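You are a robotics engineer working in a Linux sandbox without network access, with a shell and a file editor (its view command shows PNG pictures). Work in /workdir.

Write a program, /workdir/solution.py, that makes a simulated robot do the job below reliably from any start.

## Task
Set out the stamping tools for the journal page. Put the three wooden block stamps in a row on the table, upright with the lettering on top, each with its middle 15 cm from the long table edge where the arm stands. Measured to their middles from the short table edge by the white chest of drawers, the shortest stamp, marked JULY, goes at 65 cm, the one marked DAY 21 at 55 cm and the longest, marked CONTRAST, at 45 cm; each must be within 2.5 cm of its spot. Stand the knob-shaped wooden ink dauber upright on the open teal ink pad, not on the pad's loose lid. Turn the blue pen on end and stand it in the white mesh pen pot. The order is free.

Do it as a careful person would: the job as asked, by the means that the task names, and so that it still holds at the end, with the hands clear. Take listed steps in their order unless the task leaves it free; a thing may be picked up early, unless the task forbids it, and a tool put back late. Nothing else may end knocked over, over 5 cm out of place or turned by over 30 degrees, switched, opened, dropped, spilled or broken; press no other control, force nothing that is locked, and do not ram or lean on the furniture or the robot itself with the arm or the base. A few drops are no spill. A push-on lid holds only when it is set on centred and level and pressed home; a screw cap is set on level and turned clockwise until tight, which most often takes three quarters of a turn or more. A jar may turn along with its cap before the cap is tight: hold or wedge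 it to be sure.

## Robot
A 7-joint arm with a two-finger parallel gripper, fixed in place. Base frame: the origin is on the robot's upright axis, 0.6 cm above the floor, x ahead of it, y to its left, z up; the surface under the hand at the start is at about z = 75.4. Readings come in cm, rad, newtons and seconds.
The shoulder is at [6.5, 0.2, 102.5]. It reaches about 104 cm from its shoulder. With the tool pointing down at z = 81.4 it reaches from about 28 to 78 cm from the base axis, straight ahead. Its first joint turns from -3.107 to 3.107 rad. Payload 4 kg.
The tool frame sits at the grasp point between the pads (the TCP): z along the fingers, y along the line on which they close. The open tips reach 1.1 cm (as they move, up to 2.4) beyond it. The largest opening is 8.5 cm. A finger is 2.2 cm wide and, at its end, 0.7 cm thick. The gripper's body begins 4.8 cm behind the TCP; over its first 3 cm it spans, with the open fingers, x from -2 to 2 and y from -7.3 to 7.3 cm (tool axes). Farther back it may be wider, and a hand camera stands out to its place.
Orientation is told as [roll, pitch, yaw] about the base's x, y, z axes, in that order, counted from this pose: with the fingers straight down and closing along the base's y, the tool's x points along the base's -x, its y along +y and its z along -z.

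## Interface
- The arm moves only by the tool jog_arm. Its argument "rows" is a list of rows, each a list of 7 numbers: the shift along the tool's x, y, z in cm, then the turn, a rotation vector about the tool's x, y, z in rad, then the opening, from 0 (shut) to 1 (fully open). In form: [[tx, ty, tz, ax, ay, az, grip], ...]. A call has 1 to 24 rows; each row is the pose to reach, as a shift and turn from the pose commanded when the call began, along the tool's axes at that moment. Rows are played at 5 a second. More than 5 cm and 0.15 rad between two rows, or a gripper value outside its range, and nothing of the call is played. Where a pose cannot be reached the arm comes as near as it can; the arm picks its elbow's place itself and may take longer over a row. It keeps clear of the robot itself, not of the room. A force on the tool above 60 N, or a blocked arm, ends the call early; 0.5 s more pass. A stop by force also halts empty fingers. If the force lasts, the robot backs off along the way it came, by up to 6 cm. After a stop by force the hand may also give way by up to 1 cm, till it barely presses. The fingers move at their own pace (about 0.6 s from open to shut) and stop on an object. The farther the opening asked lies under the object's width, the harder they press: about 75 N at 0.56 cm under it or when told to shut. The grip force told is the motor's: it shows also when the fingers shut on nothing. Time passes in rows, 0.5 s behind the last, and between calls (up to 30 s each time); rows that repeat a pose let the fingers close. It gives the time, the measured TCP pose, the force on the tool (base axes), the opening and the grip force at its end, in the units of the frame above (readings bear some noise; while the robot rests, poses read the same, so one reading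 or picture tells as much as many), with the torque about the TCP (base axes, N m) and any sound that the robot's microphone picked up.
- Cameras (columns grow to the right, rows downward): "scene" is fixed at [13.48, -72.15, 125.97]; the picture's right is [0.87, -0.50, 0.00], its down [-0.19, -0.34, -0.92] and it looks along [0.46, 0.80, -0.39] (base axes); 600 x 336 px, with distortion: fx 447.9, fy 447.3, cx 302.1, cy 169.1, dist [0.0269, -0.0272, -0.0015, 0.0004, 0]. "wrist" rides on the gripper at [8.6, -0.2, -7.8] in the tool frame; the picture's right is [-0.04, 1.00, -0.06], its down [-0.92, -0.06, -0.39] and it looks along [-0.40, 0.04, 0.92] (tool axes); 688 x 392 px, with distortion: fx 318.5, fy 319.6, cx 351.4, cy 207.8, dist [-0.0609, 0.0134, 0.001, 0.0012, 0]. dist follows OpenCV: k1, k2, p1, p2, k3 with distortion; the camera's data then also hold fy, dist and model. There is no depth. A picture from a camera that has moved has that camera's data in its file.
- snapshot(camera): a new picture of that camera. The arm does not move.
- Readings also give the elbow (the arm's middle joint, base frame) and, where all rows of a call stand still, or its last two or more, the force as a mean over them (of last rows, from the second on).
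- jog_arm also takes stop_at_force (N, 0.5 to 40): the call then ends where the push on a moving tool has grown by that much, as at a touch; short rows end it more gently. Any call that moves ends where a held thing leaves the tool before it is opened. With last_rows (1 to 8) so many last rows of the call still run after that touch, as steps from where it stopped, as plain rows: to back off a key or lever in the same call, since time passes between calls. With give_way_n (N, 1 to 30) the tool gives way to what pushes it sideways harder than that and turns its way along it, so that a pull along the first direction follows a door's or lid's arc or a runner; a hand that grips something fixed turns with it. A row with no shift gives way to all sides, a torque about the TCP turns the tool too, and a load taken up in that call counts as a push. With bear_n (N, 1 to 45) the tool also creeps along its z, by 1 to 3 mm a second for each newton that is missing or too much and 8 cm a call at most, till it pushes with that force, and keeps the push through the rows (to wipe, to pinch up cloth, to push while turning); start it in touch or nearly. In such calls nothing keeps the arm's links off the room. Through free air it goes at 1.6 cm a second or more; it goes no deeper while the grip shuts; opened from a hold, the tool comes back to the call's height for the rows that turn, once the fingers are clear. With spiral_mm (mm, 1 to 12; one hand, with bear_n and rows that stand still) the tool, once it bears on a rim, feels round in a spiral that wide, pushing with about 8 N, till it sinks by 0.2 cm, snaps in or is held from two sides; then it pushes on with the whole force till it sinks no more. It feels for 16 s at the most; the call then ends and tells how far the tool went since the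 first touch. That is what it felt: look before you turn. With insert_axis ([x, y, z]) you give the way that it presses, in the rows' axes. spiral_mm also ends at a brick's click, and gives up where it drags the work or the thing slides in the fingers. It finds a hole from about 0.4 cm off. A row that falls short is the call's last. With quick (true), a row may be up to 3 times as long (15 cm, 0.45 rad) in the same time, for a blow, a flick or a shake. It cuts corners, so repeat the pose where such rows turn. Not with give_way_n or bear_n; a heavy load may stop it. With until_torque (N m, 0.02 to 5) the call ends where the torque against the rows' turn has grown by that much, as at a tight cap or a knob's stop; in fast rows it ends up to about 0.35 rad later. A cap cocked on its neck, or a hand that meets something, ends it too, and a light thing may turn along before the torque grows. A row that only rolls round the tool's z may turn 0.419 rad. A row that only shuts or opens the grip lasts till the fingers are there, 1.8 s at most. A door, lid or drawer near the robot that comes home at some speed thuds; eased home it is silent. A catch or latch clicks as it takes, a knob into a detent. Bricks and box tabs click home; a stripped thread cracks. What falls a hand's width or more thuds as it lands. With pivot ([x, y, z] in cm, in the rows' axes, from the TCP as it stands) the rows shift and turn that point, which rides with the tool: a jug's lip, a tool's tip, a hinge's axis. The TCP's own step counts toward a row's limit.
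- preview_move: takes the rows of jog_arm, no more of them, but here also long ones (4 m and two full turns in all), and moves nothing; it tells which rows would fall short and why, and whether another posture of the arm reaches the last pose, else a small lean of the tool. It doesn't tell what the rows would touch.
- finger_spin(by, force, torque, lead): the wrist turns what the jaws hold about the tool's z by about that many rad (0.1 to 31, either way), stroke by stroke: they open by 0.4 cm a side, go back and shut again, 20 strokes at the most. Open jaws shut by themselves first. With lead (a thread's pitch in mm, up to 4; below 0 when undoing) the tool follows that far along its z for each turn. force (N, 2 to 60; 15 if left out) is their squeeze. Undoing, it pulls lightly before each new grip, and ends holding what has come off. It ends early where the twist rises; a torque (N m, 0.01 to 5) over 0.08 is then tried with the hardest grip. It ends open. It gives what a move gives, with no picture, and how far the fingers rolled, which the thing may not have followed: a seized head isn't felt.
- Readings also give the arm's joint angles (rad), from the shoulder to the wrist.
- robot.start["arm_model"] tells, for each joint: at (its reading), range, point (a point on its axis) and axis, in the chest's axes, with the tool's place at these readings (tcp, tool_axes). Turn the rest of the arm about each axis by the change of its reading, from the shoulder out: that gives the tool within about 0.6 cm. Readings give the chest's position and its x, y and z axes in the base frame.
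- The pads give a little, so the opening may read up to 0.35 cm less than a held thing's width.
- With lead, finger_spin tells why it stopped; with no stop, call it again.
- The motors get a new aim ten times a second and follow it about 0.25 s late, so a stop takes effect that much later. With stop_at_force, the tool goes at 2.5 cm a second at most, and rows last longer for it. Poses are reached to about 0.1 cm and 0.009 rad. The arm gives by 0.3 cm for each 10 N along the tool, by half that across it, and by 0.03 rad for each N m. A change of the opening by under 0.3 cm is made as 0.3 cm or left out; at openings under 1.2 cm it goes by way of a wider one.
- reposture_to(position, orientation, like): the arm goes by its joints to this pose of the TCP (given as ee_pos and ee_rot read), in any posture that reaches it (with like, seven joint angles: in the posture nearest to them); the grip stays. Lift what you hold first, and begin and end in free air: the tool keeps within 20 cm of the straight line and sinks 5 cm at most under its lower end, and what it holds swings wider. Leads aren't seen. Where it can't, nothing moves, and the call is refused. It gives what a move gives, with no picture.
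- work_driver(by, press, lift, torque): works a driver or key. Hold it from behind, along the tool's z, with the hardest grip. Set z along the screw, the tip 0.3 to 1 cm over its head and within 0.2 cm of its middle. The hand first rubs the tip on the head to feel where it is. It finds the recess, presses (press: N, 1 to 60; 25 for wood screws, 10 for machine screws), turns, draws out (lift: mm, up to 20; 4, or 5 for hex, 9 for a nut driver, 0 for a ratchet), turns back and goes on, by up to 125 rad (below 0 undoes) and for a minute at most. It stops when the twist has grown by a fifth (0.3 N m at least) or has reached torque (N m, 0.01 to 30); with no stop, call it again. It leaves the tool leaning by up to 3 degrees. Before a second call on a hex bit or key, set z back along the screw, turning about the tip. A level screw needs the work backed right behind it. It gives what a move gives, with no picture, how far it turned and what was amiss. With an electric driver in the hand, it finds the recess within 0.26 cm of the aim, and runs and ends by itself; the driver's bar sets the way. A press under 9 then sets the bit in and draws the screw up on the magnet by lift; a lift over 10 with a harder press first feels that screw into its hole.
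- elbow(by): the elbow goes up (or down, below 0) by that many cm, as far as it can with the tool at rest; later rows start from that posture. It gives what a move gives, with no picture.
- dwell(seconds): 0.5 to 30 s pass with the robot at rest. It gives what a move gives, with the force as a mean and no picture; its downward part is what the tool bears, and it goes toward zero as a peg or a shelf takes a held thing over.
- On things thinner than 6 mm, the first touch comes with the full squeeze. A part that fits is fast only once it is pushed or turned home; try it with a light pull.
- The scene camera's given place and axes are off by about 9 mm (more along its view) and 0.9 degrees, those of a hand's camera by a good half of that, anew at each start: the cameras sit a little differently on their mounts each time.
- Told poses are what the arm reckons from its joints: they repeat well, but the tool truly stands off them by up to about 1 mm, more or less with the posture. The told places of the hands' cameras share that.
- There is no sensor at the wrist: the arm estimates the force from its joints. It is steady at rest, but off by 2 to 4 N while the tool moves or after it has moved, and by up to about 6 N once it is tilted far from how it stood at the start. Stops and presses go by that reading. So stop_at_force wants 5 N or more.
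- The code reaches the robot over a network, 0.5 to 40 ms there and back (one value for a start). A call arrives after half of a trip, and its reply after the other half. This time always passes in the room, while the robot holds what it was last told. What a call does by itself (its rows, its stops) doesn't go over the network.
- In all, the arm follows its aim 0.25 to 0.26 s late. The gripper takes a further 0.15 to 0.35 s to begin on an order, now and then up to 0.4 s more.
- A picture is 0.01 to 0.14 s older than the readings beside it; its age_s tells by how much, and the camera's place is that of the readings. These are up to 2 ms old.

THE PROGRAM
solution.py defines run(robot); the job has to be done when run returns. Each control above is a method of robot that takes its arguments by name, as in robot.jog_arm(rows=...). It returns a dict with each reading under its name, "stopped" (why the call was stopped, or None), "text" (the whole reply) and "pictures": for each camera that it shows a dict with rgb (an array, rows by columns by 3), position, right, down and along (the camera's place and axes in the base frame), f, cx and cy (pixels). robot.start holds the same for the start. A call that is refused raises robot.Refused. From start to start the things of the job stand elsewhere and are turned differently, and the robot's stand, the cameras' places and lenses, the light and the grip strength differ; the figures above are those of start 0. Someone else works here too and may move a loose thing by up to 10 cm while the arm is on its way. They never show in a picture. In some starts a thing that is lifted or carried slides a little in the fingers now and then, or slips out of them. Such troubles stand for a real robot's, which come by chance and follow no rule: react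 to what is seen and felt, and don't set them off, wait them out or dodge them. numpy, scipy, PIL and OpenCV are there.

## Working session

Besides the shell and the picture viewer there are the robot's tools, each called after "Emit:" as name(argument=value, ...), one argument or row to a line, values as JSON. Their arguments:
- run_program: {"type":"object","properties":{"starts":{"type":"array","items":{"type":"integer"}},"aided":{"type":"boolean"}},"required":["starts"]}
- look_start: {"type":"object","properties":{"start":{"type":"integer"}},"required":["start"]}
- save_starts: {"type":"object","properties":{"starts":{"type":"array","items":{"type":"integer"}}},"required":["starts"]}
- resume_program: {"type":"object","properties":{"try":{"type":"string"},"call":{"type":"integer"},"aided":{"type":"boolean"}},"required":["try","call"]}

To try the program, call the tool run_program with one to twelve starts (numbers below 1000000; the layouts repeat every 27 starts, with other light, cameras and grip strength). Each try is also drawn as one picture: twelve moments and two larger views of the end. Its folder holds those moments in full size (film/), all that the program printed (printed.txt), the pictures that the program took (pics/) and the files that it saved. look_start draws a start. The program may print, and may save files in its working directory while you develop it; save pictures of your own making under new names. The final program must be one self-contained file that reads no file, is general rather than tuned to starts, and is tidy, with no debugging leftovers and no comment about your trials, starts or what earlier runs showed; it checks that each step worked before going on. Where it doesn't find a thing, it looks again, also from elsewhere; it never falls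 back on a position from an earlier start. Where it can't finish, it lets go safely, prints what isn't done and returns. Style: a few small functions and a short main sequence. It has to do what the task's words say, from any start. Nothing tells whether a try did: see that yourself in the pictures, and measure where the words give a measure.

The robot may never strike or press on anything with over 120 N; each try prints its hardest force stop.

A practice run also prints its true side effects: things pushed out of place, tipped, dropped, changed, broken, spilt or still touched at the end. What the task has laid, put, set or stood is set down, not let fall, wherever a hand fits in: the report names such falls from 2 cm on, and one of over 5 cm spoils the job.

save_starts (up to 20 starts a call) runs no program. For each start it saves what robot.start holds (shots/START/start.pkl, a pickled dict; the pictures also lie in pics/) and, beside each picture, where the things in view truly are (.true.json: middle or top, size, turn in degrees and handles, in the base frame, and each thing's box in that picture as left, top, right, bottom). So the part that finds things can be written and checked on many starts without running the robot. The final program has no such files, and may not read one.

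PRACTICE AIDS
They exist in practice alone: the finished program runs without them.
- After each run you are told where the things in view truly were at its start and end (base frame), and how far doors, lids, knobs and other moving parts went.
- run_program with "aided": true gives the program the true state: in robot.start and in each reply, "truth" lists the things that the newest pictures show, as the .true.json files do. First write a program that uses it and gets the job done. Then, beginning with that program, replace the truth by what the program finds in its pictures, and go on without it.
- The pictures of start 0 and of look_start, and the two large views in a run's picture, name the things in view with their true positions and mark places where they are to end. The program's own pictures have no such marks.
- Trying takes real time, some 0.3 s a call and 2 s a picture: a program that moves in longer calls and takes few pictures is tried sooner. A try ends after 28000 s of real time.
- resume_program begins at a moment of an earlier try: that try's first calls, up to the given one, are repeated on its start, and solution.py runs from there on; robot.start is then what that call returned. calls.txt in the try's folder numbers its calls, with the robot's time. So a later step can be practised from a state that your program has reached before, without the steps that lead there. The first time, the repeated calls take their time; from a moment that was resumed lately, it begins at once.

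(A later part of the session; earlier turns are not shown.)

```bash
cd /workdir && wc -l src/*.py && cat src/10_head.py src/20_arm.py src/30_view.py
```

```text
   59 src/10_head.py
  206 src/20_arm.py
  186 src/30_view.py
  313 src/40_find.py
  151 src/50_table.py
  148 src/60_move.py
   51 src/70_main.py
 1114 total
"""Set out the stamping tools: stamps in a row, dauber on the ink pad, blue pen in the pot.

The hand's camera surveys the table from many places, which gives depth by parallax. Each thing is
then looked at closely, moved with guarded motions and looked at again, until it is seen in place.

Lengths are in cm and angles in rad. x and y are the base frame's; z counts from the table top.
"""
from collections import namedtuple
from contextlib import suppress
from functools import lru_cache
from itertools import combinations, product

import cv2
import numpy as np
from scipy import ndimage
from scipy.optimize import least_squares
from scipy.spatial import cKDTree
from scipy.spatial.transform import Rotation

UP, FLAT, QUARTER = np.array([0.0, 0.0, 1.0]), np.array([1.0, 1.0, 0.0]), np.pi / 2

# The job.
JOBS = ("JULY", "DAY 21", "CONTRAST", "dauber", "pen")
HOMES = {"dauber": "pad", "pen": "pot"}
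FROM_LONG_EDGE, FROM_SHORT_EDGE = 15.0, {"JULY": 65.0, "DAY 21": 55.0, "CONTRAST": 45.0}
TOLERANCE = 1.3
ROUNDS, MOVES_PER_ROUND = 5, 5

# The robot.
ROUGH_TABLE_Z = 76.0  # Only until the table top has been felt.
SHOULDER = np.array([6.0, 0.0, 102.5])
UPPER_ARM, FOREARM, HAND = 42.1, 31.4, 31.0
FINGERS_DOWN = np.diag([-1.0, 1.0, -1.0])
FULL_OPENING, TOUCH_FORCE = 8.5, 7.0
GIVE = 0.03  # cm for each newton along the tool.
SURVEY_ARCS = ((30, -1.1, 0.8), (48, 0.75, -1.25), (65, -1.2, 0.65), (80, 0.55, -0.55))  # Radius, from, to.
LOOK_OFFSETS = ((-4, -5, 0), (3.5, -7, 0), (4.5, 5, 0), (-3, 7, 0), (0, 0, 0))

# The things.
EDGE_ROUNDING = 0.35  # The table's flat top ends so much short of its edge.
TALL = 10.3  # No thing of the job stands higher to begin with.
STAMP_SIZES = {"JULY": (4.0, 2.4, 2.4), "DAY 21": (5.0, 2.4, 2.4), "CONTRAST": (5.8, 2.2, 2.4)}
DAUBER_PROFILE = np.array([(0, 1.55), (1.3, 1.6), (1.55, 0.7), (2.3, 0.48), (3.4, 0.72), (4.6, 1.08),
                           (5.3, 1.15), (6.1, 0.95), (6.55, 0.45)])  # Height and radius.
DAUBER_HEIGHT, DAUBER_FOOT, KNOB_HEIGHT, KNOB_WIDTH = 6.6, 3.2, 5.3, 2.35
DAUBER_DROOP = 0.09  # Its slope when it lies.
PEN_LENGTH, PEN_WIDTH, CAP_LENGTH = 13.3, 0.95, 3.5
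POT_SIZE, POT_FLOOR = np.array([7.9, 7.9, 9.7]), 0.45
PAD_SIZE = np.array([5.9, 5.9, 1.65])  # The felt alone.

# heading: the way that the hand's camera side faces; lean: of the fingers, from down to the heading.
Pose = namedtuple("Pose", "tcp heading lean roll", defaults=[0.0])
# size: along the yaw, across it and in height, as the thing lies; top: the way its own top points.
Thing = namedtuple("Thing", "name centre yaw size top")
Plan = namedtuple("Plan", "pick place width opening placed")


class Setback(Exception):
    """A step did not work; the text says why."""


# ---------------------------------------------------------------- geometry

def wrap(angle):
    return (angle + np.pi) % (2 * np.pi) - np.pi


def level(angle):
    """The level unit vector, or vectors, at this angle."""
    return np.array([np.cos(angle), np.sin(angle), 0 * angle]).T


def spin(angle):
    return Rotation.from_euler("z", angle).as_matrix()


def bearing(point):
    return np.arctan2(point[1] - SHOULDER[1], point[0] - SHOULDER[0])


def apart(a, b):
    """The distance between points as seen from above."""
    return np.linalg.norm((np.asarray(a) - b)[..., :2], axis=-1)


def grid(*axes):
    return np.stack(np.meshgrid(*axes, indexing="ij"), axis=-1).reshape(-1, len(axes))


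def sheet(centre, reach, cell):
    """A level square of points round the centre, as rows (x) by columns (y) by 3."""
    ticks = np.arange(-reach, reach + cell / 2, cell)
    return (grid(ticks, ticks, [0.0]) + centre).reshape(len(ticks), len(ticks), 3)


def box_points(box, spacing=0.6):
    return grid(*(np.linspace(a, b, 2 + int(abs(b - a) / spacing)) for a, b in box))


def body(thing):
    return box_points(np.outer(thing.size, [-0.5, 0.5])) @ spin(thing.yaw).T + thing.centre


def upright(thing):
    return thing.top[2] > 0.7


def depth(thing, way):
    """How far the thing reaches from its centre along this way."""
    return abs(way @ spin(thing.yaw)) @ thing.size / 2


def within(thing, points, margin):
    """Which points lie over the thing, or no more than the margin beside it."""
    return (abs((points - thing.centre) @ spin(thing.yaw)) < thing.size / 2 + margin)[:, :2].all(1)


def tool_axes(pose):
    return Rotation.from_euler("ZXY", [pose.heading, pose.roll, -pose.lean]).as_matrix() * [1, -1, -1]


def raised(pose, by):
    return pose._replace(tcp=pose.tcp + by * UP)


def arc(start, goal, stride):
    """Poses a stride apart, from the start to the goal, on an arc round the shoulder."""
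    def polar(pose):
        turn = bearing(pose.tcp)
        return np.array([apart(pose.tcp, SHOULDER), turn, pose.tcp[2], turn + wrap(pose.heading - turn), *pose[2:]])
    a, b = polar(start), polar(goal)
    way, turning = np.linalg.norm((b - a)[:3] * [1, max(a[0], b[0]), 1]), np.linalg.norm((b - a)[3:])
    return [Pose(SHOULDER * FLAT + radius * level(turn) + z * UP, *angles)
            for radius, turn, z, *angles in np.linspace(a, b, 2 + int(max(way / stride, turning / 0.1)))]


def tip_reach(opening):
    """How far the fingertips stand out beyond the TCP."""
    return 2.4 - 1.3 * (max(opening, 0) / FULL_OPENING) ** 2.5


def finger_boxes(opening):
    """Boxes, in tool axes, round the pads, knuckles and linkage of both fingers."""
    half, tip = opening / 2, tip_reach(opening)
    return [box for s in (-1, 1) for box in (
        ((-1.1, 1.1), (s * half, s * (half + 0.7)), (tip - 2.0, tip)),
        ((-1.1, 1.1), (s * half, s * (half + 1.4)), (tip - 3.8, tip - 2.0)),
        ((-1.6, 1.6), (s * half, s * (half + 2.6)), (tip - 6.0, tip - 3.8)),
        ((-2.0, 2.0), (s * 1.0, s * (6.2 + half / 4)), (-7.8, tip - 6.0)))]


@lru_cache(maxsize=None)
def hand_points(opening):
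    """Points, in tool axes, that fill the fingers and, with room to spare, the wrist and the camera."""
    bulk = [((-5.5, 5.5), (-5.5, 5.5), (-34, -9.5)), ((2, 12), (-3, 3), (-12, -5.4))]
    return np.vstack([box_points(box, 0.9) for box in finger_boxes(opening)] + [box_points(box, 2) for box in bulk])


# ---------------------------------------------------------------- the arm

class Arm:
    """Moves the hand and takes its pictures."""

    def __init__(self, robot):
        self.robot, self.state = robot, robot.start
        self.table_z, self.mount, self.asked = ROUGH_TABLE_Z, np.zeros(6), FULL_OPENING
        camera = robot.start["pictures"]["wrist"]
        self.camera = (np.array(camera["position"]) - self.state["ee_pos"]) @ self.axes
        self.view_lean = np.arccos(camera["along"] @ self.axes[:, 2]) - 0.1

    @property
    def tcp(self):
        return np.array(self.state["ee_pos"]) - self.table_z * UP

    @property
    def axes(self):
        return Rotation.from_euler("xyz", self.state["ee_rot"]).as_matrix() @ FINGERS_DOWN

    @property
    def pose(self):
        x, y, z = self.axes.T
        return Pose(self.tcp, np.arctan2(y[0], -y[1]), np.arctan2(x[2], -z[2]), -np.arcsin(y[2]))

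    @property
    def holding(self):
        return self.state["finger_force"] > 5 and self.state["opening"] > self.asked + 0.3

    @property
    def twisted(self):
        joints = self.state["joint angles"]
        return max(abs(joints[2]) / 1.0, abs(joints[4]) / 1.7, abs(joints[6]) / 2.0) > 1

    def strain(self, pose):
        """How awkward the pose is for the arm with its elbow up and forward; infinite out of reach."""
        fingers = level(pose.heading) * np.sin(pose.lean) - UP * np.cos(pose.lean)
        wrist = pose.tcp + self.table_z * UP - HAND * fingers
        span, turn = np.linalg.norm(wrist - SHOULDER), bearing(wrist)
        if not 26 < span < 72.3 or abs(wrap(pose.heading - turn)) > 2.3 or abs(turn) > 1.5:
            return np.inf
        rise = (np.arcsin((wrist - SHOULDER)[2] / span)
                + np.arccos((UPPER_ARM ** 2 + span ** 2 - FOREARM ** 2) / (2 * UPPER_ARM * span)))
        elbow = SHOULDER + UPPER_ARM * (np.cos(rise) * level(turn) + np.sin(rise) * UP)
        if rise > 1.5 or (wrist - elbow) @ fingers / FOREARM < np.cos(1.9):
            return np.inf
        return 0.5 * ((span - 51) / 20) ** 6 + 0.3 * turn ** 2 + 0.15 * wrap(pose.heading - turn) ** 2

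    def reaches(self, pose):
        return np.isfinite(self.strain(pose))

    def follow(self, poses, stride=4.0, **guard):
        """Move through the poses; False if the move was stopped or fell short."""
        steps = [step for a, b in zip([self.pose, *poses], poses) for step in arc(a, b, stride)[1:]]
        for first in range(0, len(steps), 24):
            part, tcp, axes = steps[first:first + 24], self.tcp, self.axes
            rows = [[*((step.tcp - tcp) @ axes), *Rotation.from_matrix(axes.T @ tool_axes(step)).as_rotvec(),
                     self.asked / FULL_OPENING] for step in part]
            self.state = self.robot.jog_arm(rows=np.array(rows).tolist(), **guard)
            twist = Rotation.from_matrix(self.axes.T @ tool_axes(part[-1])).magnitude()
            if self.state["stopped"] or np.linalg.norm(self.tcp - part[-1].tcp) > 0.9 or twist > 0.04:
                return False
        return True

    def sink(self, pose, stride):
        """Sink towards the pose; True if a touch, felt twice at one height, or a lost load ended it."""
        held = self.holding
        for _ in range(5):
            before = self.tcp[2]
            if self.follow([pose], stride, stop_at_force=TOUCH_FORCE):
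                return False
            if before - self.tcp[2] < 0.2 or held != self.holding:
                break
        return bool(self.state["stopped"])

    def jaws(self, opening):
        self.asked = float(np.clip(opening, 0, FULL_OPENING))
        self.state = self.robot.jog_arm(rows=[[0, 0, 0, 0, 0, 0, self.asked / FULL_OPENING]] * 3)

    def rest(self, seconds):
        self.state = self.robot.dwell(seconds=seconds)

    def untwist(self):
        """Bring the arm, high over the table, into its plain posture with the camera outward."""
        self.follow([raised(self.pose, max(0.0, 27 - self.tcp[2]))])
        for turn, radius in product((np.clip(bearing(self.tcp), -0.6, 0.6), 0.0, 0.3), (48, 42, 54)):
            pose = Pose(SHOULDER * FLAT + radius * level(turn) + (self.table_z + 28) * UP, turn, 0.2)
            angles = Rotation.from_matrix(tool_axes(pose) @ FINGERS_DOWN).as_euler("xyz")
            with suppress(self.robot.Refused):
                self.state = self.robot.reposture_to(position=pose.tcp.tolist(), orientation=angles.tolist(),
                                                     like=[float(turn), 0.3, 0, 1.5, 0, 1.1, 0])
                return

    def viewpoint(self, spot, height, heading):
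        """A pose that shows the spot from this camera height, as straight from above as can be."""
        for lean in sorted(np.arange(-0.25, 0.9, 0.04), key=lambda lean: abs(lean - self.view_lean)):
            eye = Pose(spot * FLAT + height * (UP + np.tan(self.view_lean - lean) * level(heading)), heading, lean)
            pose = eye._replace(tcp=eye.tcp - tool_axes(eye) @ self.camera)
            if self.reaches(pose):
                return pose
        return None

    def view(self):
        self.rest(0.5)
        picture = self.robot.snapshot(camera="wrist")["pictures"]["wrist"]
        fingers = [grid(*box) @ self.axes.T + self.tcp for box in finger_boxes(self.state["opening"])]
        return View(picture, self.table_z, self.mount, fingers)


# ---------------------------------------------------------------- pictures and depth

def on_demand(method):
    """A map of a view that is worked out when needed; to spare memory, only the last few are kept."""
    return property(lru_cache(maxsize=5)(method))


class View:
    """An undistorted picture of the hand's camera, with the maps that the searches use."""

    def __init__(self, picture, table_z, mount, fingers):
        self.told_eye = np.array(picture["position"], float)
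        self.told_axes = np.array([picture[key] for key in ("right", "down", "along")], float).T
        self.lens = np.array([[picture["f"], 0, picture["cx"]],
                              [0, picture.get("fy", picture["f"]), picture["cy"]], [0, 0, 1]])
        self.locate(table_z, mount)
        dist, raw = np.array(picture.get("dist", np.zeros(5)), float), np.float32(picture["rgb"])
        rgb = cv2.undistort(raw, self.lens, dist)
        inside = cv2.undistort(np.ones_like(raw[..., 0]), self.lens, dist) > 0.99
        self.free = cv2.erode(np.uint8(inside), np.ones((9, 9)), borderValue=0)
        for corners in fingers:
            hull = cv2.convexHull(np.int32(self.pixels(corners)))
            cv2.fillConvexPoly(self.free, hull, 0)
            cv2.polylines(self.free, [hull], True, 0, 20 if mount.any() else 50)
        self.packed = np.int16(1000 * np.log(cv2.GaussianBlur(rgb, (0, 0), 0.9) / np.median(rgb) + 0.1))

    @on_demand
    def tone(self):
        return self.packed / np.float32(1000)

    @on_demand
    def detail(self):
        return self.tone - cv2.GaussianBlur(self.tone, (0, 0), 2.8)

    @on_demand
    def blue(self):
        return np.float32(self.tone[..., 2] - self.tone[..., 0] > 0.33) * self.free

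    @on_demand
    def red(self):
        redness = self.tone @ np.float32([1, -2, 1])
        return redness - np.median(redness)

    @on_demand
    def contrast(self):
        return np.linalg.norm(np.dstack(self.gradients()), axis=2)

    @on_demand
    def slant(self):
        """Cosine and sine of twice the angle of the edges, fading where they are weak."""
        dx, dy = self.gradients()
        xx, yy, xy = (np.einsum("ijk,ijk->ij", *pair) for pair in ((dx, dx), (dy, dy), (dx, dy)))
        return np.dstack([yy - xx, -2 * xy]) / (xx + yy + 0.025 ** 2)[..., None]

    def gradients(self):
        return [cv2.Sobel(self.tone, -1, *order) / 8 for order in ((1, 0), (0, 1))]

    def edge_pixels(self):
        edges = cv2.Canny(*(np.int16(1000 * slope) for slope in self.gradients()), 16, 24, L2gradient=True)
        strong = self.contrast > 0.45 * cv2.dilate(self.contrast, np.ones((9, 9)))
        return np.argwhere(edges * strong * self.free)[:30000, ::-1]

    def locate(self, table_z, mount):
        self.eye = self.told_eye - table_z * UP + self.told_axes @ mount[:3]
        self.axes = self.told_axes @ Rotation.from_rotvec(mount[3:]).as_matrix()

    def pixels(self, points):
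        seen = (points - np.float32(self.eye)) @ np.float32(self.axes @ self.lens.T)
        return seen[..., :2] / np.maximum(seen[..., 2:], 0.1)

    def rays(self, pixels):
        return np.c_[pixels, np.ones(len(pixels))] @ np.linalg.inv(self.lens).T @ self.axes.T

    def points(self, pixels, height):
        rays = self.rays(pixels)
        return self.eye + rays * ((height - self.eye[2]) / rays[:, 2])[:, None]

    def homography(self, height):
        return self.lens @ self.axes.T @ np.c_[np.eye(3)[:, :2], height * UP - self.eye]

    def at(self, layer, points):
        """The named map's channels where the points show; NaN where they don't."""
        pixels = self.pixels(points).reshape(-1, 2)
        count = len(pixels)
        pixels = np.resize(np.float32(pixels), (count // 1000 + 1, min(count, 1000), 2))
        values = np.float32(cv2.remap(getattr(self, layer), pixels, None, cv2.INTER_LINEAR))
        values[cv2.remap(self.free, pixels, None, cv2.INTER_NEAREST) == 0] = np.nan
        return values.reshape(pixels.size // 2, -1)[:count].reshape(*points.shape[:-1], -1)

    def shows(self, points):
        return self.at("free", points)[..., 0] > 0


def mean_seen(values, axis=0, least=1):
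    """The mean of the values that are not NaN; it fades where fewer than `least` are left."""
    values = np.asarray(values)
    return np.nansum(values, axis) / np.maximum(np.isfinite(values).sum(axis), least)


def nearest_views(views, point, count=4):
    return sorted((view for view in views if view.shows(point)), key=lambda view: apart(view.eye, point))[:count]


def table_matches(a, b, half=16, search=14, cell=0.18):
    """Pairs of table points, as reckoned from views a and b, that show the same patch."""
    middle = np.mean([view.points(view.lens[None, :2, 2], 0.0)[0] for view in (a, b)], axis=0)
    points, wide = sheet(middle, 36, cell), half + search
    first, second = (view.at("detail", points).sum(2) for view in (a, b))
    for i, j in product(range(wide, len(points) - wide, 28), repeat=2):
        patch = first[i - half:i + half + 1, j - half:j + half + 1]
        area = second[i - wide:i + wide + 1, j - wide:j + wide + 1]
        if np.isfinite(patch.sum() + area.sum()):
            match = cv2.matchTemplate(area, patch, cv2.TM_CCOEFF_NORMED)
            _, best, _, (x, y) = cv2.minMaxLoc(cv2.resize(match, None, None, 5, 5, cv2.INTER_CUBIC))
            if best > 0.6:
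                yield points[i, j], points[i, j] + cell * np.r_[(np.array([y, x]) - 2) / 5 - search, 0]


def fit_mount(views, table_z):
    """The shift and turn of the camera on its bracket that make the views agree on the table."""
    sights = [[(view.told_eye - table_z * UP, view.told_axes, (point - view.eye) @ view.axes)
               for view, point in zip(pair, match)]
              for pair in combinations(views, 2) if apart(pair[0].eye, pair[1].eye) < 42
              for match in table_matches(*pair)]
    if len(sights) < 30:
        raise Setback("the pictures show too little of the table")
    eyes, axes, rays = (np.array([[one[k] for one in two] for two in sights]) for k in range(3))

    def gaps(mount):
        starts = eyes + axes @ mount[:3]
        ways = np.einsum("nkij,nkj->nki", axes @ Rotation.from_rotvec(mount[3:]).as_matrix(), rays)
        hits = starts[..., :2] - ways[..., :2] * starts[..., 2:] / ways[..., 2:]
        return (hits[:, 0] - hits[:, 1]).ravel()
    rough = least_squares(gaps, np.zeros(6), loss="cauchy", f_scale=0.5).x
    return least_squares(gaps, rough, loss="cauchy", f_scale=0.08).x


def raised_edges(view, others):
    """Points of this view's edges that the other views put above the table."""
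    pixels = view.edge_pixels()
    sources = [np.where(other.free[..., None] > 0, other.detail, np.float32(99)) for other in others]

    def agreement(pixels, heights):
        patches = np.float32(pixels[:, None] + grid(*[np.arange(-3, 4, 1.5)] * 2))
        own = cv2.remap(view.detail, patches, None, cv2.INTER_LINEAR)
        power = np.einsum("nij,nij->n", own, own) + 0.007
        scores = np.zeros((len(heights), len(others), len(pixels)), np.float32)
        for (i, height), (k, other) in product(enumerate(heights), enumerate(others)):
            warp = other.homography(height) @ np.linalg.inv(view.homography(height))
            seen = cv2.remap(sources[k], cv2.perspectiveTransform(patches, warp), None, cv2.INTER_LINEAR)
            scores[i, k] = 2 * np.einsum("nij,nij->n", own, seen) / (power + np.einsum("nij,nij->n", seen, seen))
        return -np.sort(-scores.clip(0), axis=1)

    if len(pixels):
        pixels = pixels[agreement(pixels, (-0.2, 0.0, 0.15, 0.3))[:, :2].mean(1).max(0) < 0.9]
    if not len(pixels):
        return np.zeros((0, 3))
    pixels = pixels[::1 + len(pixels) // 7000]
    above, base = view.eye[2], max(np.linalg.norm(other.eye - view.eye) for other in others)
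    heights = above - 1 / np.arange(1 / (above + 0.6), 1 / (above - 15), 1.4 / (base * view.lens[0, 0]))
    scores = agreement(pixels, heights)
    best = (scores[:, :2].mean(1) + 0.15 * scores[:, 2:].sum(1) + 0.08 * (heights < 0.5)[:, None]).argmax(0)
    good = (scores[best, :2, np.arange(len(pixels))].mean(1) > 0.72) & (heights[best] > 0.8)
    return view.points(pixels[good], heights[best[good]])


def raised_points(views):
    """Points above the table on which at least two views agree."""
    parts = [raised_edges(view, sorted(views, key=lambda other: apart(other.eye, view.eye))[1:5])
             for view in views]
    points = np.vstack([part[cKDTree(np.vstack(parts[:i] + parts[i + 1:])).query(part)[0] < 0.25]
                        for i, part in enumerate(parts)])
    return points[cKDTree(points).query(points, [8])[0][:, 0] < 0.5]


def likeness(views, points):
    """How alike all the views that show each point show it; about 0 for a point in thin air."""
    total, power, count = 0, 0, 0
    for view in views:
        patches = view.at("detail", np.float32(points[:, None, None] + sheet(0, 0.2, 0.2))).reshape(len(points), -1)
        shown = np.isfinite(patches).all(1)
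        patches = np.nan_to_num(patches / np.sqrt((patches ** 2).sum(1, keepdims=True) + 0.02))
        total, power, count = total + patches, power + (patches ** 2).sum(1), count + shown
    return ((total ** 2).sum(1) - power) / np.maximum(count * (count - 1), 1)
```

```bash
cd /workdir && cat src/40_find.py
```

```text
# ---------------------------------------------------------------- finding things

def table_edge(views, origin, angles, offsets, stretch):
    """The angle of the inward normal and the offset along it of the clearest edge at table height."""
    for _ in range(2):
        scores = []
        for angle in angles:
            line = origin + offsets[:, None, None] * level(angle) + stretch[:, None] * level(angle + QUARTER)
            bands = line + np.array([-0.35, 0.35, 1.05])[:, None, None, None] * level(angle)
            jumps = np.linalg.norm(np.diff([view.at("tone", bands) for view in views], axis=1), axis=-1)
            clear = np.minimum(jumps[:, 0], 0.5) - np.minimum(jumps[:, 1], 0.5)
            scores.append(ndimage.uniform_filter1d(mean_seen(clear, least=2).mean(1), 3))
        i, j = np.unravel_index(np.argmax(scores), np.shape(scores))
        angle, offset = angles[i], offsets[j]
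        angles, offsets = angle + np.linspace(-0.012, 0.012, 13), offset + np.linspace(-1, 1, 15)
    if np.max(scores) < 0.08:
        raise Setback("an edge of the table is not to be seen")
    return angle, offset - EDGE_ROUNDING


def table_corner(views):
    """The corner between the arm's long edge and the drawers' short edge, and the table's yaw."""
    yaw, ahead = table_edge(views, np.zeros(3), np.arange(-0.3, 0.3, 0.01),
                            np.arange(8, 40, 0.3), np.arange(-40, 41, 2.5))
    on_edge = ahead * level(yaw)
    angle, aside = table_edge(views, on_edge, yaw + QUARTER + np.array([-0.008, 0, 0.008]),
                              np.arange(-85, -15, 0.3), np.arange(-55, -2, 2.0))
    return on_edge + aside * level(angle), yaw


def trace(corners, spacing=0.35):
    """Short strokes, as starts and ends, round a closed polygon."""
    points = np.vstack([np.linspace(a, b, 1 + int(np.linalg.norm(b - a) / spacing), endpoint=False)
                        for a, b in zip(corners, np.roll(corners, -1, axis=0))])
    return np.stack([points, np.roll(points, -1, axis=0)])


def ring(radius, height):
    return trace(radius * level(np.arange(24) * np.pi / 12) + height * UP, 0.6)


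def rectangle(length, width, height):
    return trace(np.array([(1, 1, 1), (-1, 1, 1), (-1, -1, 1), (1, -1, 1)]) * [length / 2, width / 2, height])


def outline(thing):
    """The strokes that bound a thing as seen from above, about its centre and at no yaw."""
    length, width, height = thing.size
    if thing.name != "dauber":
        return rectangle(length - 0.1, width - 0.15, height / 2)
    if upright(thing):
        return np.hstack([ring(width / 2, 1.2 - height / 2), ring(KNOB_WIDTH / 2, KNOB_HEIGHT - height / 2)])
    along, radius = DAUBER_PROFILE.T - [[length / 2], [0]]
    side = np.c_[along, radius, -DAUBER_DROOP * along]
    return trace(np.vstack([side, side[::-1] * [1, -1, 1]]), 0.45)


def on_edge(view, strokes):
    """How well each stroke runs along an edge of the picture, from -1 to 1."""
    dx, dy = np.moveaxis(view.pixels(strokes[1]) - view.pixels(strokes[0]), -1, 0)
    slant = view.at("slant", strokes.mean(0))
    return (slant[..., 0] * (dx * dx - dy * dy) + slant[..., 1] * 2 * dx * dy) / (dx * dx + dy * dy + 1e-9)


def support(views, strokes, placings):
    """How well the strokes run along edges at each placing (x, y, z, yaw)."""
    turns = np.float32(spin(-placings[:, 3:]))
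    placed = np.float32(strokes[:, None]) @ turns + np.float32(placings[:, None, :3])
    return mean_seen([on_edge(view, placed) for view in views], (0, 2), strokes.shape[1] * len(views) / 3)


def align(views, thing, reach, yaws=(0.0,)):
    """How well the thing's outline can be made to fit the views, and the thing shifted and turned so."""
    strokes, shifts = outline(thing), np.arange(-reach, reach + 0.1, 0.25)
    placings = np.r_[thing.centre, thing.yaw] + grid(shifts, shifts, [0.0], yaws)
    best = placings[support(views[:3], strokes[:, ::2], placings).argmax()]
    for scale in (1, 1, 0.6, 0.4, 0.2):
        placings = best + scale * grid(*[(0, -1, 1)] * 4) * [0.1, 0.1, 0.2, 0.05]
        scores = support(views, strokes, placings)
        best = placings[scores.argmax()]
    return scores.max(), thing._replace(centre=best[:3], yaw=best[3])


def solidity(thing, cloud):
    """The share of the raised points over a stamp or the dauber that lie on its surface."""
    margin = 0.1 if thing.name == "dauber" else 1.0
    points = cloud[within(thing, cloud, margin) & (cloud[:, 2] > thing.centre[2] - 0.6)] - thing.centre
    if thing.name == "dauber":
        along = points @ thing.top
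        section = np.c_[along + DAUBER_HEIGHT / 2, np.linalg.norm(points - np.outer(along, thing.top), axis=1)]
        gaps = cKDTree(trace(np.vstack([DAUBER_PROFILE, DAUBER_PROFILE[::-1] * [1, -1]]), 0.1)[0]).query(section)[0]
    else:
        gaps = abs((abs(points @ spin(thing.yaw)) - thing.size / 2).max(1))
    return (gaps < 0.3).sum() / (len(points) + 10)


def rubber_side(views, stamp):
    """How plainly the red rubber of a tipped stamp shows beside its grey foam, and where it faces."""
    def redness(points):
        points = points * stamp.size / 2 @ spin(stamp.yaw).T + stamp.centre
        return mean_seen([view.at("red", points)[:, 0] for view in views])

    def stripe(turn):
        across = grid(np.arange(0.5, 1.2, 0.07), np.linspace(-0.75, 0.75, 9), [0.9]) @ spin(turn).T
        profile = redness(across).reshape(-1, 9)
        return np.percentile(profile[4:] - profile[:-4], 30, axis=1).max()
    face = np.percentile(redness(grid(*[np.linspace(-0.6, 0.6, 7)] * 2, [1.0])), 25)
    if face > 0.15:
        return face, UP
    turn = max((QUARTER, -QUARTER) if stamp.size[0] > stamp.size[2] else np.arange(4) * QUARTER, key=stripe)
    return stripe(turn), level(stamp.yaw + turn)


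def clumps(points):
    """The middles of groups of points that lie close together at about one height."""
    while len(points):
        middle = points[points[:, 2].argmax()]
        for _ in range(5):
            near = np.linalg.norm((points - middle) / [3.3, 3.3, 1.0], axis=1) < 1
            middle = points[near].mean(0)
        if near.sum() >= 15:
            yield np.r_[middle[:2], np.median(points[near, 2])]
        points = points[~near]


def lettering(name, cell):
    """A stamp's top face, its word in a frame, drawn in tenths of a mm with y running down the rows."""
    middle = 50 * np.array(STAMP_SIZES[name][:2])
    word = cv2.putText(np.zeros((150, 700), np.uint8), name, (19, 99), cv2.FONT_HERSHEY_COMPLEX, 3, 255, 6)
    word = word[:, ndimage.maximum_filter1d(word.max(0), 12) > 0]  # Close up the gaps.
    x, y, wide, high = cv2.boundingRect(word)
    scale = np.array([1.44, -1.18]) * middle[0] / wide
    shift = middle - scale * [x + wide / 2, y + high / 2]
    ink = cv2.warpAffine(word, np.c_[np.diag(scale), shift], np.int32(2 * middle))
    cv2.rectangle(ink, (31, 31), np.int32(2 * middle) - 31, 255, 6)
    ink = cv2.GaussianBlur(np.float32(ink), (0, 0), 12)[20:-20, 20:-20]
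    return -cv2.resize(ink, None, None, 0.01 / cell, 0.01 / cell)


def read_stamp(views, middle, reach=4.8, cell=0.08):
    """The upright stamp whose lettering shows best round this point, and how well it does."""
    photo = mean_seen([view.at("tone", sheet(middle, reach, cell)).mean(2).T for view in views])
    photo = cv2.GaussianBlur(np.float32(photo), (0, 0), 0.8)
    drawings, hub, guesses = {name: lettering(name, cell) for name in STAMP_SIZES}, reach / cell, []
    for degrees in range(0, 360, 4):
        turned = cv2.warpAffine(photo, cv2.getRotationMatrix2D((hub, hub), degrees, 1), photo.shape)
        for name, drawing in drawings.items():
            _, score, _, corner = cv2.minMaxLoc(cv2.matchTemplate(turned[26:-26], drawing, cv2.TM_CCOEFF_NORMED))
            size, yaw = np.array(STAMP_SIZES[name]), np.radians(degrees)
            shift = cell * (corner + (np.array(drawing.shape[::-1]) - 1) / 2 - [hub, hub - 26])
            guesses.append((score, Thing(name, middle + spin(yaw) @ np.r_[shift, -size[2] / 2], yaw, size, UP)))
    return max(guesses, key=lambda guess: guess[0])


def tipped_stamps(views, middle, name):
    """The stamp, on its back, side or end with its highest face at this point, and its outline's fit."""
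    for size, highest_floor in ((np.array(STAMP_SIZES[name]), 3.2), (np.array(STAMP_SIZES[name][::-1]), 0.7)):
        if -0.5 < middle[2] - size[2] < highest_floor:
            stamp = Thing(name, middle - size[2] / 2 * UP, 0.0, size, UP)
            fit, fitted = align(views, stamp, 1.5, np.arange(16) * np.pi / 16)
            stamp = fitted._replace(centre=fitted.centre * FLAT + stamp.centre * UP)
            plainly, rubber = rubber_side(views, stamp)
            if plainly > 0.1:
                yield fit, stamp._replace(top=-rubber)


def daubers(views, middle):
    """The dauber as it might stand or lie at this point, and its outline's fit."""
    if 4.5 < middle[2] < 8.9:
        size = np.array([DAUBER_FOOT, DAUBER_FOOT, DAUBER_HEIGHT])
        for floor in (0.15, max(0.9, middle[2] - 6.1)):
            yield align(views, Thing("dauber", middle * FLAT + (floor + size[2] / 2) * UP, 0.0, size, UP), 1.25)
    if middle[2] < 6:
        size, centre = np.array([DAUBER_HEIGHT, DAUBER_FOOT, 2.7]), middle * FLAT + max(1.55, middle[2] - 1) * UP
        fit, dauber = align(views, Thing("dauber", centre, 0.0, size, level(0.0)), 3.0, np.arange(28) * np.pi / 14)
        yield fit, dauber._replace(top=level(dauber.yaw) - DAUBER_DROOP * UP)


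def wood_coloured(views, dauber):
    axis = dauber.centre + np.outer(np.linspace(-2.5, 2.5, 9), dauber.top)
    red, _, blue = mean_seen([view.at("tone", axis) for view in views], (0, 1))
    return red - blue > 0.3


def wooden_guesses(views, cloud, middle, wanted):
    """The wooden things that a clump might be, each with a confidence; over 1 is convincing."""
    if 1.9 < middle[2] < 5.6:
        fit, stamp = read_stamp(views, middle)
        if fit > 0.62 and fit * solidity(stamp, cloud) * align(views, stamp, 0.25)[0] > 0.37:
            yield 2 + fit, stamp
            return
    for name in set(wanted) & set(STAMP_SIZES):
        for fit, stamp in tipped_stamps(views, middle, name):
            yield fit * solidity(stamp, cloud) / 0.47, stamp
    for fit, dauber in daubers(views, middle) if "dauber" in wanted else ():
        if wood_coloured(views, dauber):
            solid = solidity(dauber, cloud)
            yield fit * (solid ** 0.5 / 0.23 if upright(dauber) else solid / 0.32), dauber


def find_wooden(views, cloud, wanted):
    """The stamps and the dauber that show in the views."""
    guesses, found = [], []
    for middle in clumps(cloud):
        near = nearest_views(views, middle)
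        if len(near) > 1 and apart(near[0].eye, middle) < 0.55 * near[0].eye[2]:
            guesses += wooden_guesses(near, cloud, middle, wanted)
    for confidence, thing in sorted(guesses, key=lambda guess: -guess[0]):
        if confidence > 1 and all(thing.name != other.name and apart(thing.centre, other.centre) > 2 for other in found):
            found.append(thing)
    return found


def blue_shapes(view, height):
    """The middle, yaw, length and width of each blue shape in the view, taken to lie at this height."""
    mask = cv2.morphologyEx(np.uint8(view.blue), cv2.MORPH_CLOSE, np.ones((5, 5)))
    for contour in cv2.findContours(mask, cv2.RETR_EXTERNAL, cv2.CHAIN_APPROX_NONE)[0]:
        middle, sides, degrees = cv2.minAreaRect(np.float32(view.points(contour[:, 0], height)[:, :2]))
        yield np.r_[middle, height], np.radians(degrees) + QUARTER * (sides[1] > sides[0]), max(sides), min(sides)


def tealness(views, pad):
    """How much more teal a pad's middle is than its rim: about 0 for the felt, -0.8 for the lid's label."""
    squares = [rectangle(side, side, pad.size[2] / 2)[0] @ spin(pad.yaw).T for side in pad.size[0] + [-1.3, 1]]
    felt, rim = (np.nanmedian([view.at("tone", pad.centre + square) for view in views], (0, 1)) for square in squares)
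    return (felt - rim) @ [-2, 0, 1]


def find_pad(views):
    """The open ink pad, by its square of teal felt."""
    guesses = [(-0.38, None)]
    for middle, yaw, length, width in (shape for view in views for shape in blue_shapes(view, PAD_SIZE[2])):
        if 5 < width and length < 9.5 and len(near := nearest_views(views, middle)) > 1:
            fit, pad = align(near, Thing("pad", middle - PAD_SIZE[2] / 2 * UP, yaw, PAD_SIZE, UP), 1.0)
            if fit > 0.7:
                guesses.append((tealness(near, pad), pad))
    return max(guesses, key=lambda guess: guess[0])[1]


def find_pot(cloud):
    """The pen pot, by the ring of points along its rim."""
    points, rim = cloud[abs(cloud[:, 2] - POT_SIZE[2]) < 0.6] * FLAT, ring(POT_SIZE[0] / 2, 0.0)[0]
    if len(points) < 30:
        return None
    centres = (points[::1 + len(points) // 100, None] + rim).reshape(-1, 3)
    covered = np.exp(-(cKDTree(points).query(centres[:, None] + rim)[0] / 0.3) ** 2).mean(1)
    if covered.max() < 0.27:
        return None
    return Thing("pot", centres[covered.argmax()] + POT_SIZE[2] / 2 * UP, 0.0, POT_SIZE, UP)


def pen_sightings(views):
    """Both ends of each slim blue thing of the pen's length, as told by two views at a time."""
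    shapes = [(view.eye, middle + np.outer([-0.5, 0.5], length * level(yaw)))
              for view in views for middle, yaw, length, width in blue_shapes(view, 0.0)
              if length > 10 and 0.04 < width / length < 0.16]
    for (eye_a, a), (eye_b, b) in combinations(shapes, 2):
        b = b if (a[1] - a[0]) @ (b[1] - b[0]) > 0 else b[::-1]
        slope_a, slope_b = (eye_a - a) / eye_a[2], (eye_b - b) / eye_b[2]
        heights = (((b - a) * (slope_a - slope_b)).sum(1) / ((slope_a - slope_b) ** 2).sum(1))[:, None]
        a, b = a + heights * slope_a, b + heights * slope_b
        if apart(a, b).max() < 0.4 and abs(np.linalg.norm(a[1] - a[0]) - PEN_LENGTH) < 0.9 and heights.min() > -1:
            yield (a + b) / 2


def find_lying_pen(views):
    """The blue pen, with its cap as its top: the cap is thicker and ends at a dark seam."""
    def capness(way):
        strip = grid(np.arange(3.6, 6, 0.2), np.arange(-0.9, 0.9, 0.05)) @ [way, np.cross(UP, way)] + centre
        seam = np.outer(PEN_LENGTH / 2 - CAP_LENGTH + np.arange(-0.3, 0.3, 0.04), way) + centre + 0.4 * UP
        shade = mean_seen([view.at("detail", seam)[:, 2] for view in views])
        return mean_seen([view.at("blue", strip) for view in views], None) + np.median(shade) - shade.min()
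    ends = np.array([pair for pair in pen_sightings(views) if apart(*pair) > 0.7 * PEN_LENGTH])
    if not len(ends):
        return None
    alike = apart(ends.mean(1)[:, None], ends.mean(1)) < 1
    ends = ends[alike[alike.sum(1).argmax()]]
    ends = np.median([pair if apart(pair[0], ends[0, 0]) < 4 else pair[::-1] for pair in ends], axis=0)
    ends[:, 2] = np.where(ends[:, 2] < 1.1, PEN_WIDTH / 2, ends[:, 2] - 0.15)
    centre, way = ends.mean(0), (ends[1] - ends[0]) / np.linalg.norm(ends[1] - ends[0])
    top = max(way, -way, key=capness)
    return Thing("pen", centre, np.arctan2(top[1], top[0]), np.array([PEN_LENGTH, PEN_WIDTH, PEN_WIDTH]), top)


def find_potted_pen(views, pot):
    """The blue pen, if the views agree on something blue that stands out over the pot's rim."""
    points = np.array([sheet(pot.centre * FLAT + height * UP, POT_SIZE[0] / 2 + 0.8, 0.15)
                       for height in np.arange(POT_SIZE[2] + 1, PEN_LENGTH, 0.5)])
    if mean_seen([view.at("blue", points) for view in nearest_views(views, pot.centre, 5)], least=3).max() < 0.75:
        return None
    size = np.array([PEN_WIDTH, PEN_WIDTH, PEN_LENGTH])
    return Thing("pen", pot.centre * FLAT + (POT_FLOOR + PEN_LENGTH / 2) * UP, 0.0, size, UP)


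def find_things(views, cloud, wanted):
    """The wanted things that show in the views, by name."""
    pot = find_pot(cloud)
    found = [pot, find_pad(views), find_lying_pen(views) or (pot and find_potted_pen(views, pot))]
    if set(wanted) - {"pot", "pad", "pen"}:
        found += find_wooden(views, cloud, wanted)
    return {thing.name: thing for thing in found if thing and thing.name in wanted}


def still_there(view, thing):
    """Whether one more view, from close by, shows the thing where it was."""
    if thing.name == "pen":
        from_cap_end = np.array([-0.7, 1.0, 1.5])
        blue = view.at("blue", thing.centre + np.outer(PEN_LENGTH / 2 + from_cap_end, thing.top))[:, 0]
        return not (abs(blue - (from_cap_end < 0)) > 0.5).any()
    fit = align([view], thing, 0.25)[0]
    return (fit > 0.28 and wood_coloured([view], thing)) if thing.name == "dauber" else fit > 0.45
```

```bash
cd /workdir && cat src/50_table.py
```

```text
# ---------------------------------------------------------------- the table as the arm knows it

class Relief:
    """A height map of obstacles, grown by a margin; tall ones, which may be glass, by more."""
    CELL, ORIGIN, SHAPE = 0.25, np.array([-20, -100]), np.array([600, 800])

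    def __init__(self, points, margin):
        heights = np.zeros(self.SHAPE, np.float32)
        np.maximum.at(heights, self.cells(points), points[:, 2])
        self.heights = heights
        for taller, more in ((0, 0), (4, 0.7), (TALL, 3.5)):
            disc = cv2.getStructuringElement(cv2.MORPH_ELLIPSE, [1 + 2 * round((margin + more) / self.CELL)] * 2)
            self.heights = np.maximum(self.heights, cv2.dilate(heights * (heights > taller), disc))

    def cells(self, points):
        return tuple(np.int32((points[:, :2] - self.ORIGIN) / self.CELL).clip(0, self.SHAPE - 1).T)

    def overlap(self, points, floor=0.0):
        """How deep the points reach into the obstacles or under the floor; below 0 if they are clear."""
        return (np.maximum(self.heights[self.cells(points)], floor) - points[:, 2]).max()


class Table:
    """The table's corner, the points that rise above it and the things among them."""

    def __init__(self, arm):
        self.arm, self.cloud, self.things, self.snags = arm, np.zeros((0, 3)), {}, []
        self.overview = self.survey(40)
        self.chart()
        self.feel_height()
        self.chart()

    def survey(self, height):
        self.arm.untwist()
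        views = []
        for radius, first, last in SURVEY_ARCS:
            for k, turn in enumerate(np.linspace(first, last, 1 + round(3 * radius * abs(last - first) / height))):
                pose = self.arm.viewpoint(SHOULDER + (radius + 3 * (-1) ** k) * level(turn), height, turn)
                if pose and self.travel(pose):
                    views.append(self.arm.view())
        return views

    def chart(self):
        """Work everything out from the overview, for the table's height as it is known so far."""
        self.arm.mount = fit_mount(self.overview, self.arm.table_z)
        for view in self.overview:
            view.locate(self.arm.table_z, self.arm.mount)
        self.corner, self.yaw = table_corner(self.overview)
        self.cloud, self.things = np.zeros((0, 3)), {}
        self.take_in(self.overview, [*JOBS, *HOMES.values()])

    def feel_height(self):
        """Touch a bare spot with the shut fingertips."""
        arm, spot = self.arm, self.bare_spot(self.goal("DAY 21"))
        touching = Pose(spot + tip_reach(0) * UP, bearing(spot), 0.0)
        arm.jaws(0)
        hovering = self.travel(raised(touching, 16)) and not arm.sink(raised(touching, 3), 0.5)
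        if not (hovering and arm.sink(raised(touching, -3), 0.2)):
            raise Setback("the table top is not where it should be")
        arm.table_z += arm.tcp[2] - tip_reach(0) + GIVE * arm.state["ft_force"][2]
        arm.follow([raised(touching, 10)])
        arm.jaws(FULL_OPENING)

    def goal(self, name):
        """The point on which the named thing is to stand."""
        if name in FROM_SHORT_EDGE:
            return self.corner + spin(self.yaw) @ [FROM_LONG_EDGE, FROM_SHORT_EDGE[name], 0]
        home = self.things.get(HOMES[name]) or self.find(HOMES[name])
        return home.centre * FLAT + (POT_FLOOR if name == "pen" else PAD_SIZE[2]) * UP

    def inside(self, points, margin):
        """Which points lie over the table, at least the margin from its near edges."""
        return ((points - self.corner) @ spin(self.yaw))[..., :2].min(-1) > margin

    def obstacles(self, but=None):
        """Points on all that stands on the table but the named thing."""
        cloud = self.cloud[~within(self.things[but], self.cloud, 0.5)] if but in self.things else self.cloud
        return np.vstack([cloud, *(body(thing) for name, thing in self.things.items() if name != but)])

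    def bare_spot(self, near, but=None):
        """A spot of bare wood, in easy reach and with room round it."""
        def cost(spot):
            marks = [mean_seen(np.ceil(view.at("contrast", sheet(spot, 4, 0.2)) - 0.06), None)
                     for view in nearest_views(self.overview, spot, 2)]
            return 300 * min(marks, default=1) + 6 * max(0, 14 - room.query(spot)[0]) + 0.3 * apart(spot, near)
        radii, turns = grid(np.arange(42, 59, 2), np.arange(-0.7, 0.8, 0.05)).T
        spots, room = SHOULDER * FLAT + radii[:, None] * level(turns), cKDTree(self.obstacles(but) * FLAT)
        return min(spots[self.inside(spots, 10)], key=cost)

    def route(self, start, goal, relief, load=None):
        """Poses from over the start to over the goal that keep the hand, and its load, clear."""
        points, floor = hand_points(self.arm.asked), 7.0
        if load is not None:
            points, floor = np.vstack([hand_points(KNOB_WIDTH), load]), PEN_WIDTH
        poses = arc(start, goal, 3.5 if load is None else 1.9)
        heights = [pose.tcp[2] + max(0, 2 + relief.overlap(points @ tool_axes(pose).T + pose.tcp, floor))
                   for pose in poses]
        heights = np.r_[ndimage.maximum_filter1d(heights, 3), heights[-1]]
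        return [raised(pose, height - pose.tcp[2]) for pose, height in zip([*poses, goal], heights)]

    def travel(self, goal):
        """Take the empty hand to the goal, or safely over it; False if it did not get there."""
        relief = Relief(self.obstacles(), 2.0)
        for again in (False, True):
            if again or self.arm.twisted:
                self.arm.untwist()
            if self.arm.follow(self.route(self.arm.pose, goal, relief)):
                return True
        return False

    def take_in(self, views, wanted):
        """Bring what is known up to date from new views; gives the wanted things that they show."""
        if len(views) < 3:
            return {}
        cloud = raised_points(views)
        if len(self.cloud):
            shown = sum(view.shows(self.cloud) for view in views)
            self.cloud = self.cloud[(shown < 5) | (self.cloud[:, 2] > TALL)]
        real = (likeness(self.overview, cloud) > 0.15) | (likeness(views, cloud) > 0.65)
        self.cloud = np.vstack([self.cloud, cloud[real]])
        found = find_things(views, cloud, wanted)
        self.things.update(found)
        return found

    def look(self, spot, name):
        """Look closely at a spot from several sides; gives the named thing if it shows."""
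        heading, height = bearing(spot), 27 + spot[2]
        poses = [self.arm.viewpoint(spot + spin(heading) @ offset, height, heading) for offset in LOOK_OFFSETS]
        views = [self.arm.view() for pose in poses if pose and self.travel(pose)]
        return self.take_in(views, [name, *HOMES.values()]).get(name)

    def places_to_look(self, name):
        """Where the thing was last, then round about there, then wherever a new survey shows it."""
        if name in self.things:
            last = self.things[name].centre
            around = last + 12 * level(bearing(last) + np.array([0, 3, 1, 2, 4, 5]) * np.pi / 3)
            yield from (last, *around[self.inside(around, 0) & (apart(around, SHOULDER) < 92)], last)
        if name in self.take_in(self.survey(32), [name]):
            yield self.things[name].centre

    def find(self, name):
        """The thing as it is now, seen from right above it."""
        for spot in self.places_to_look(name):
            thing = self.look(spot, name)
            if thing and apart(thing.centre, spot) > 5:
                thing = self.look(thing.centre, name)
            if thing:
                return thing
        raise Setback(f"the {name} is not to be found")
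```

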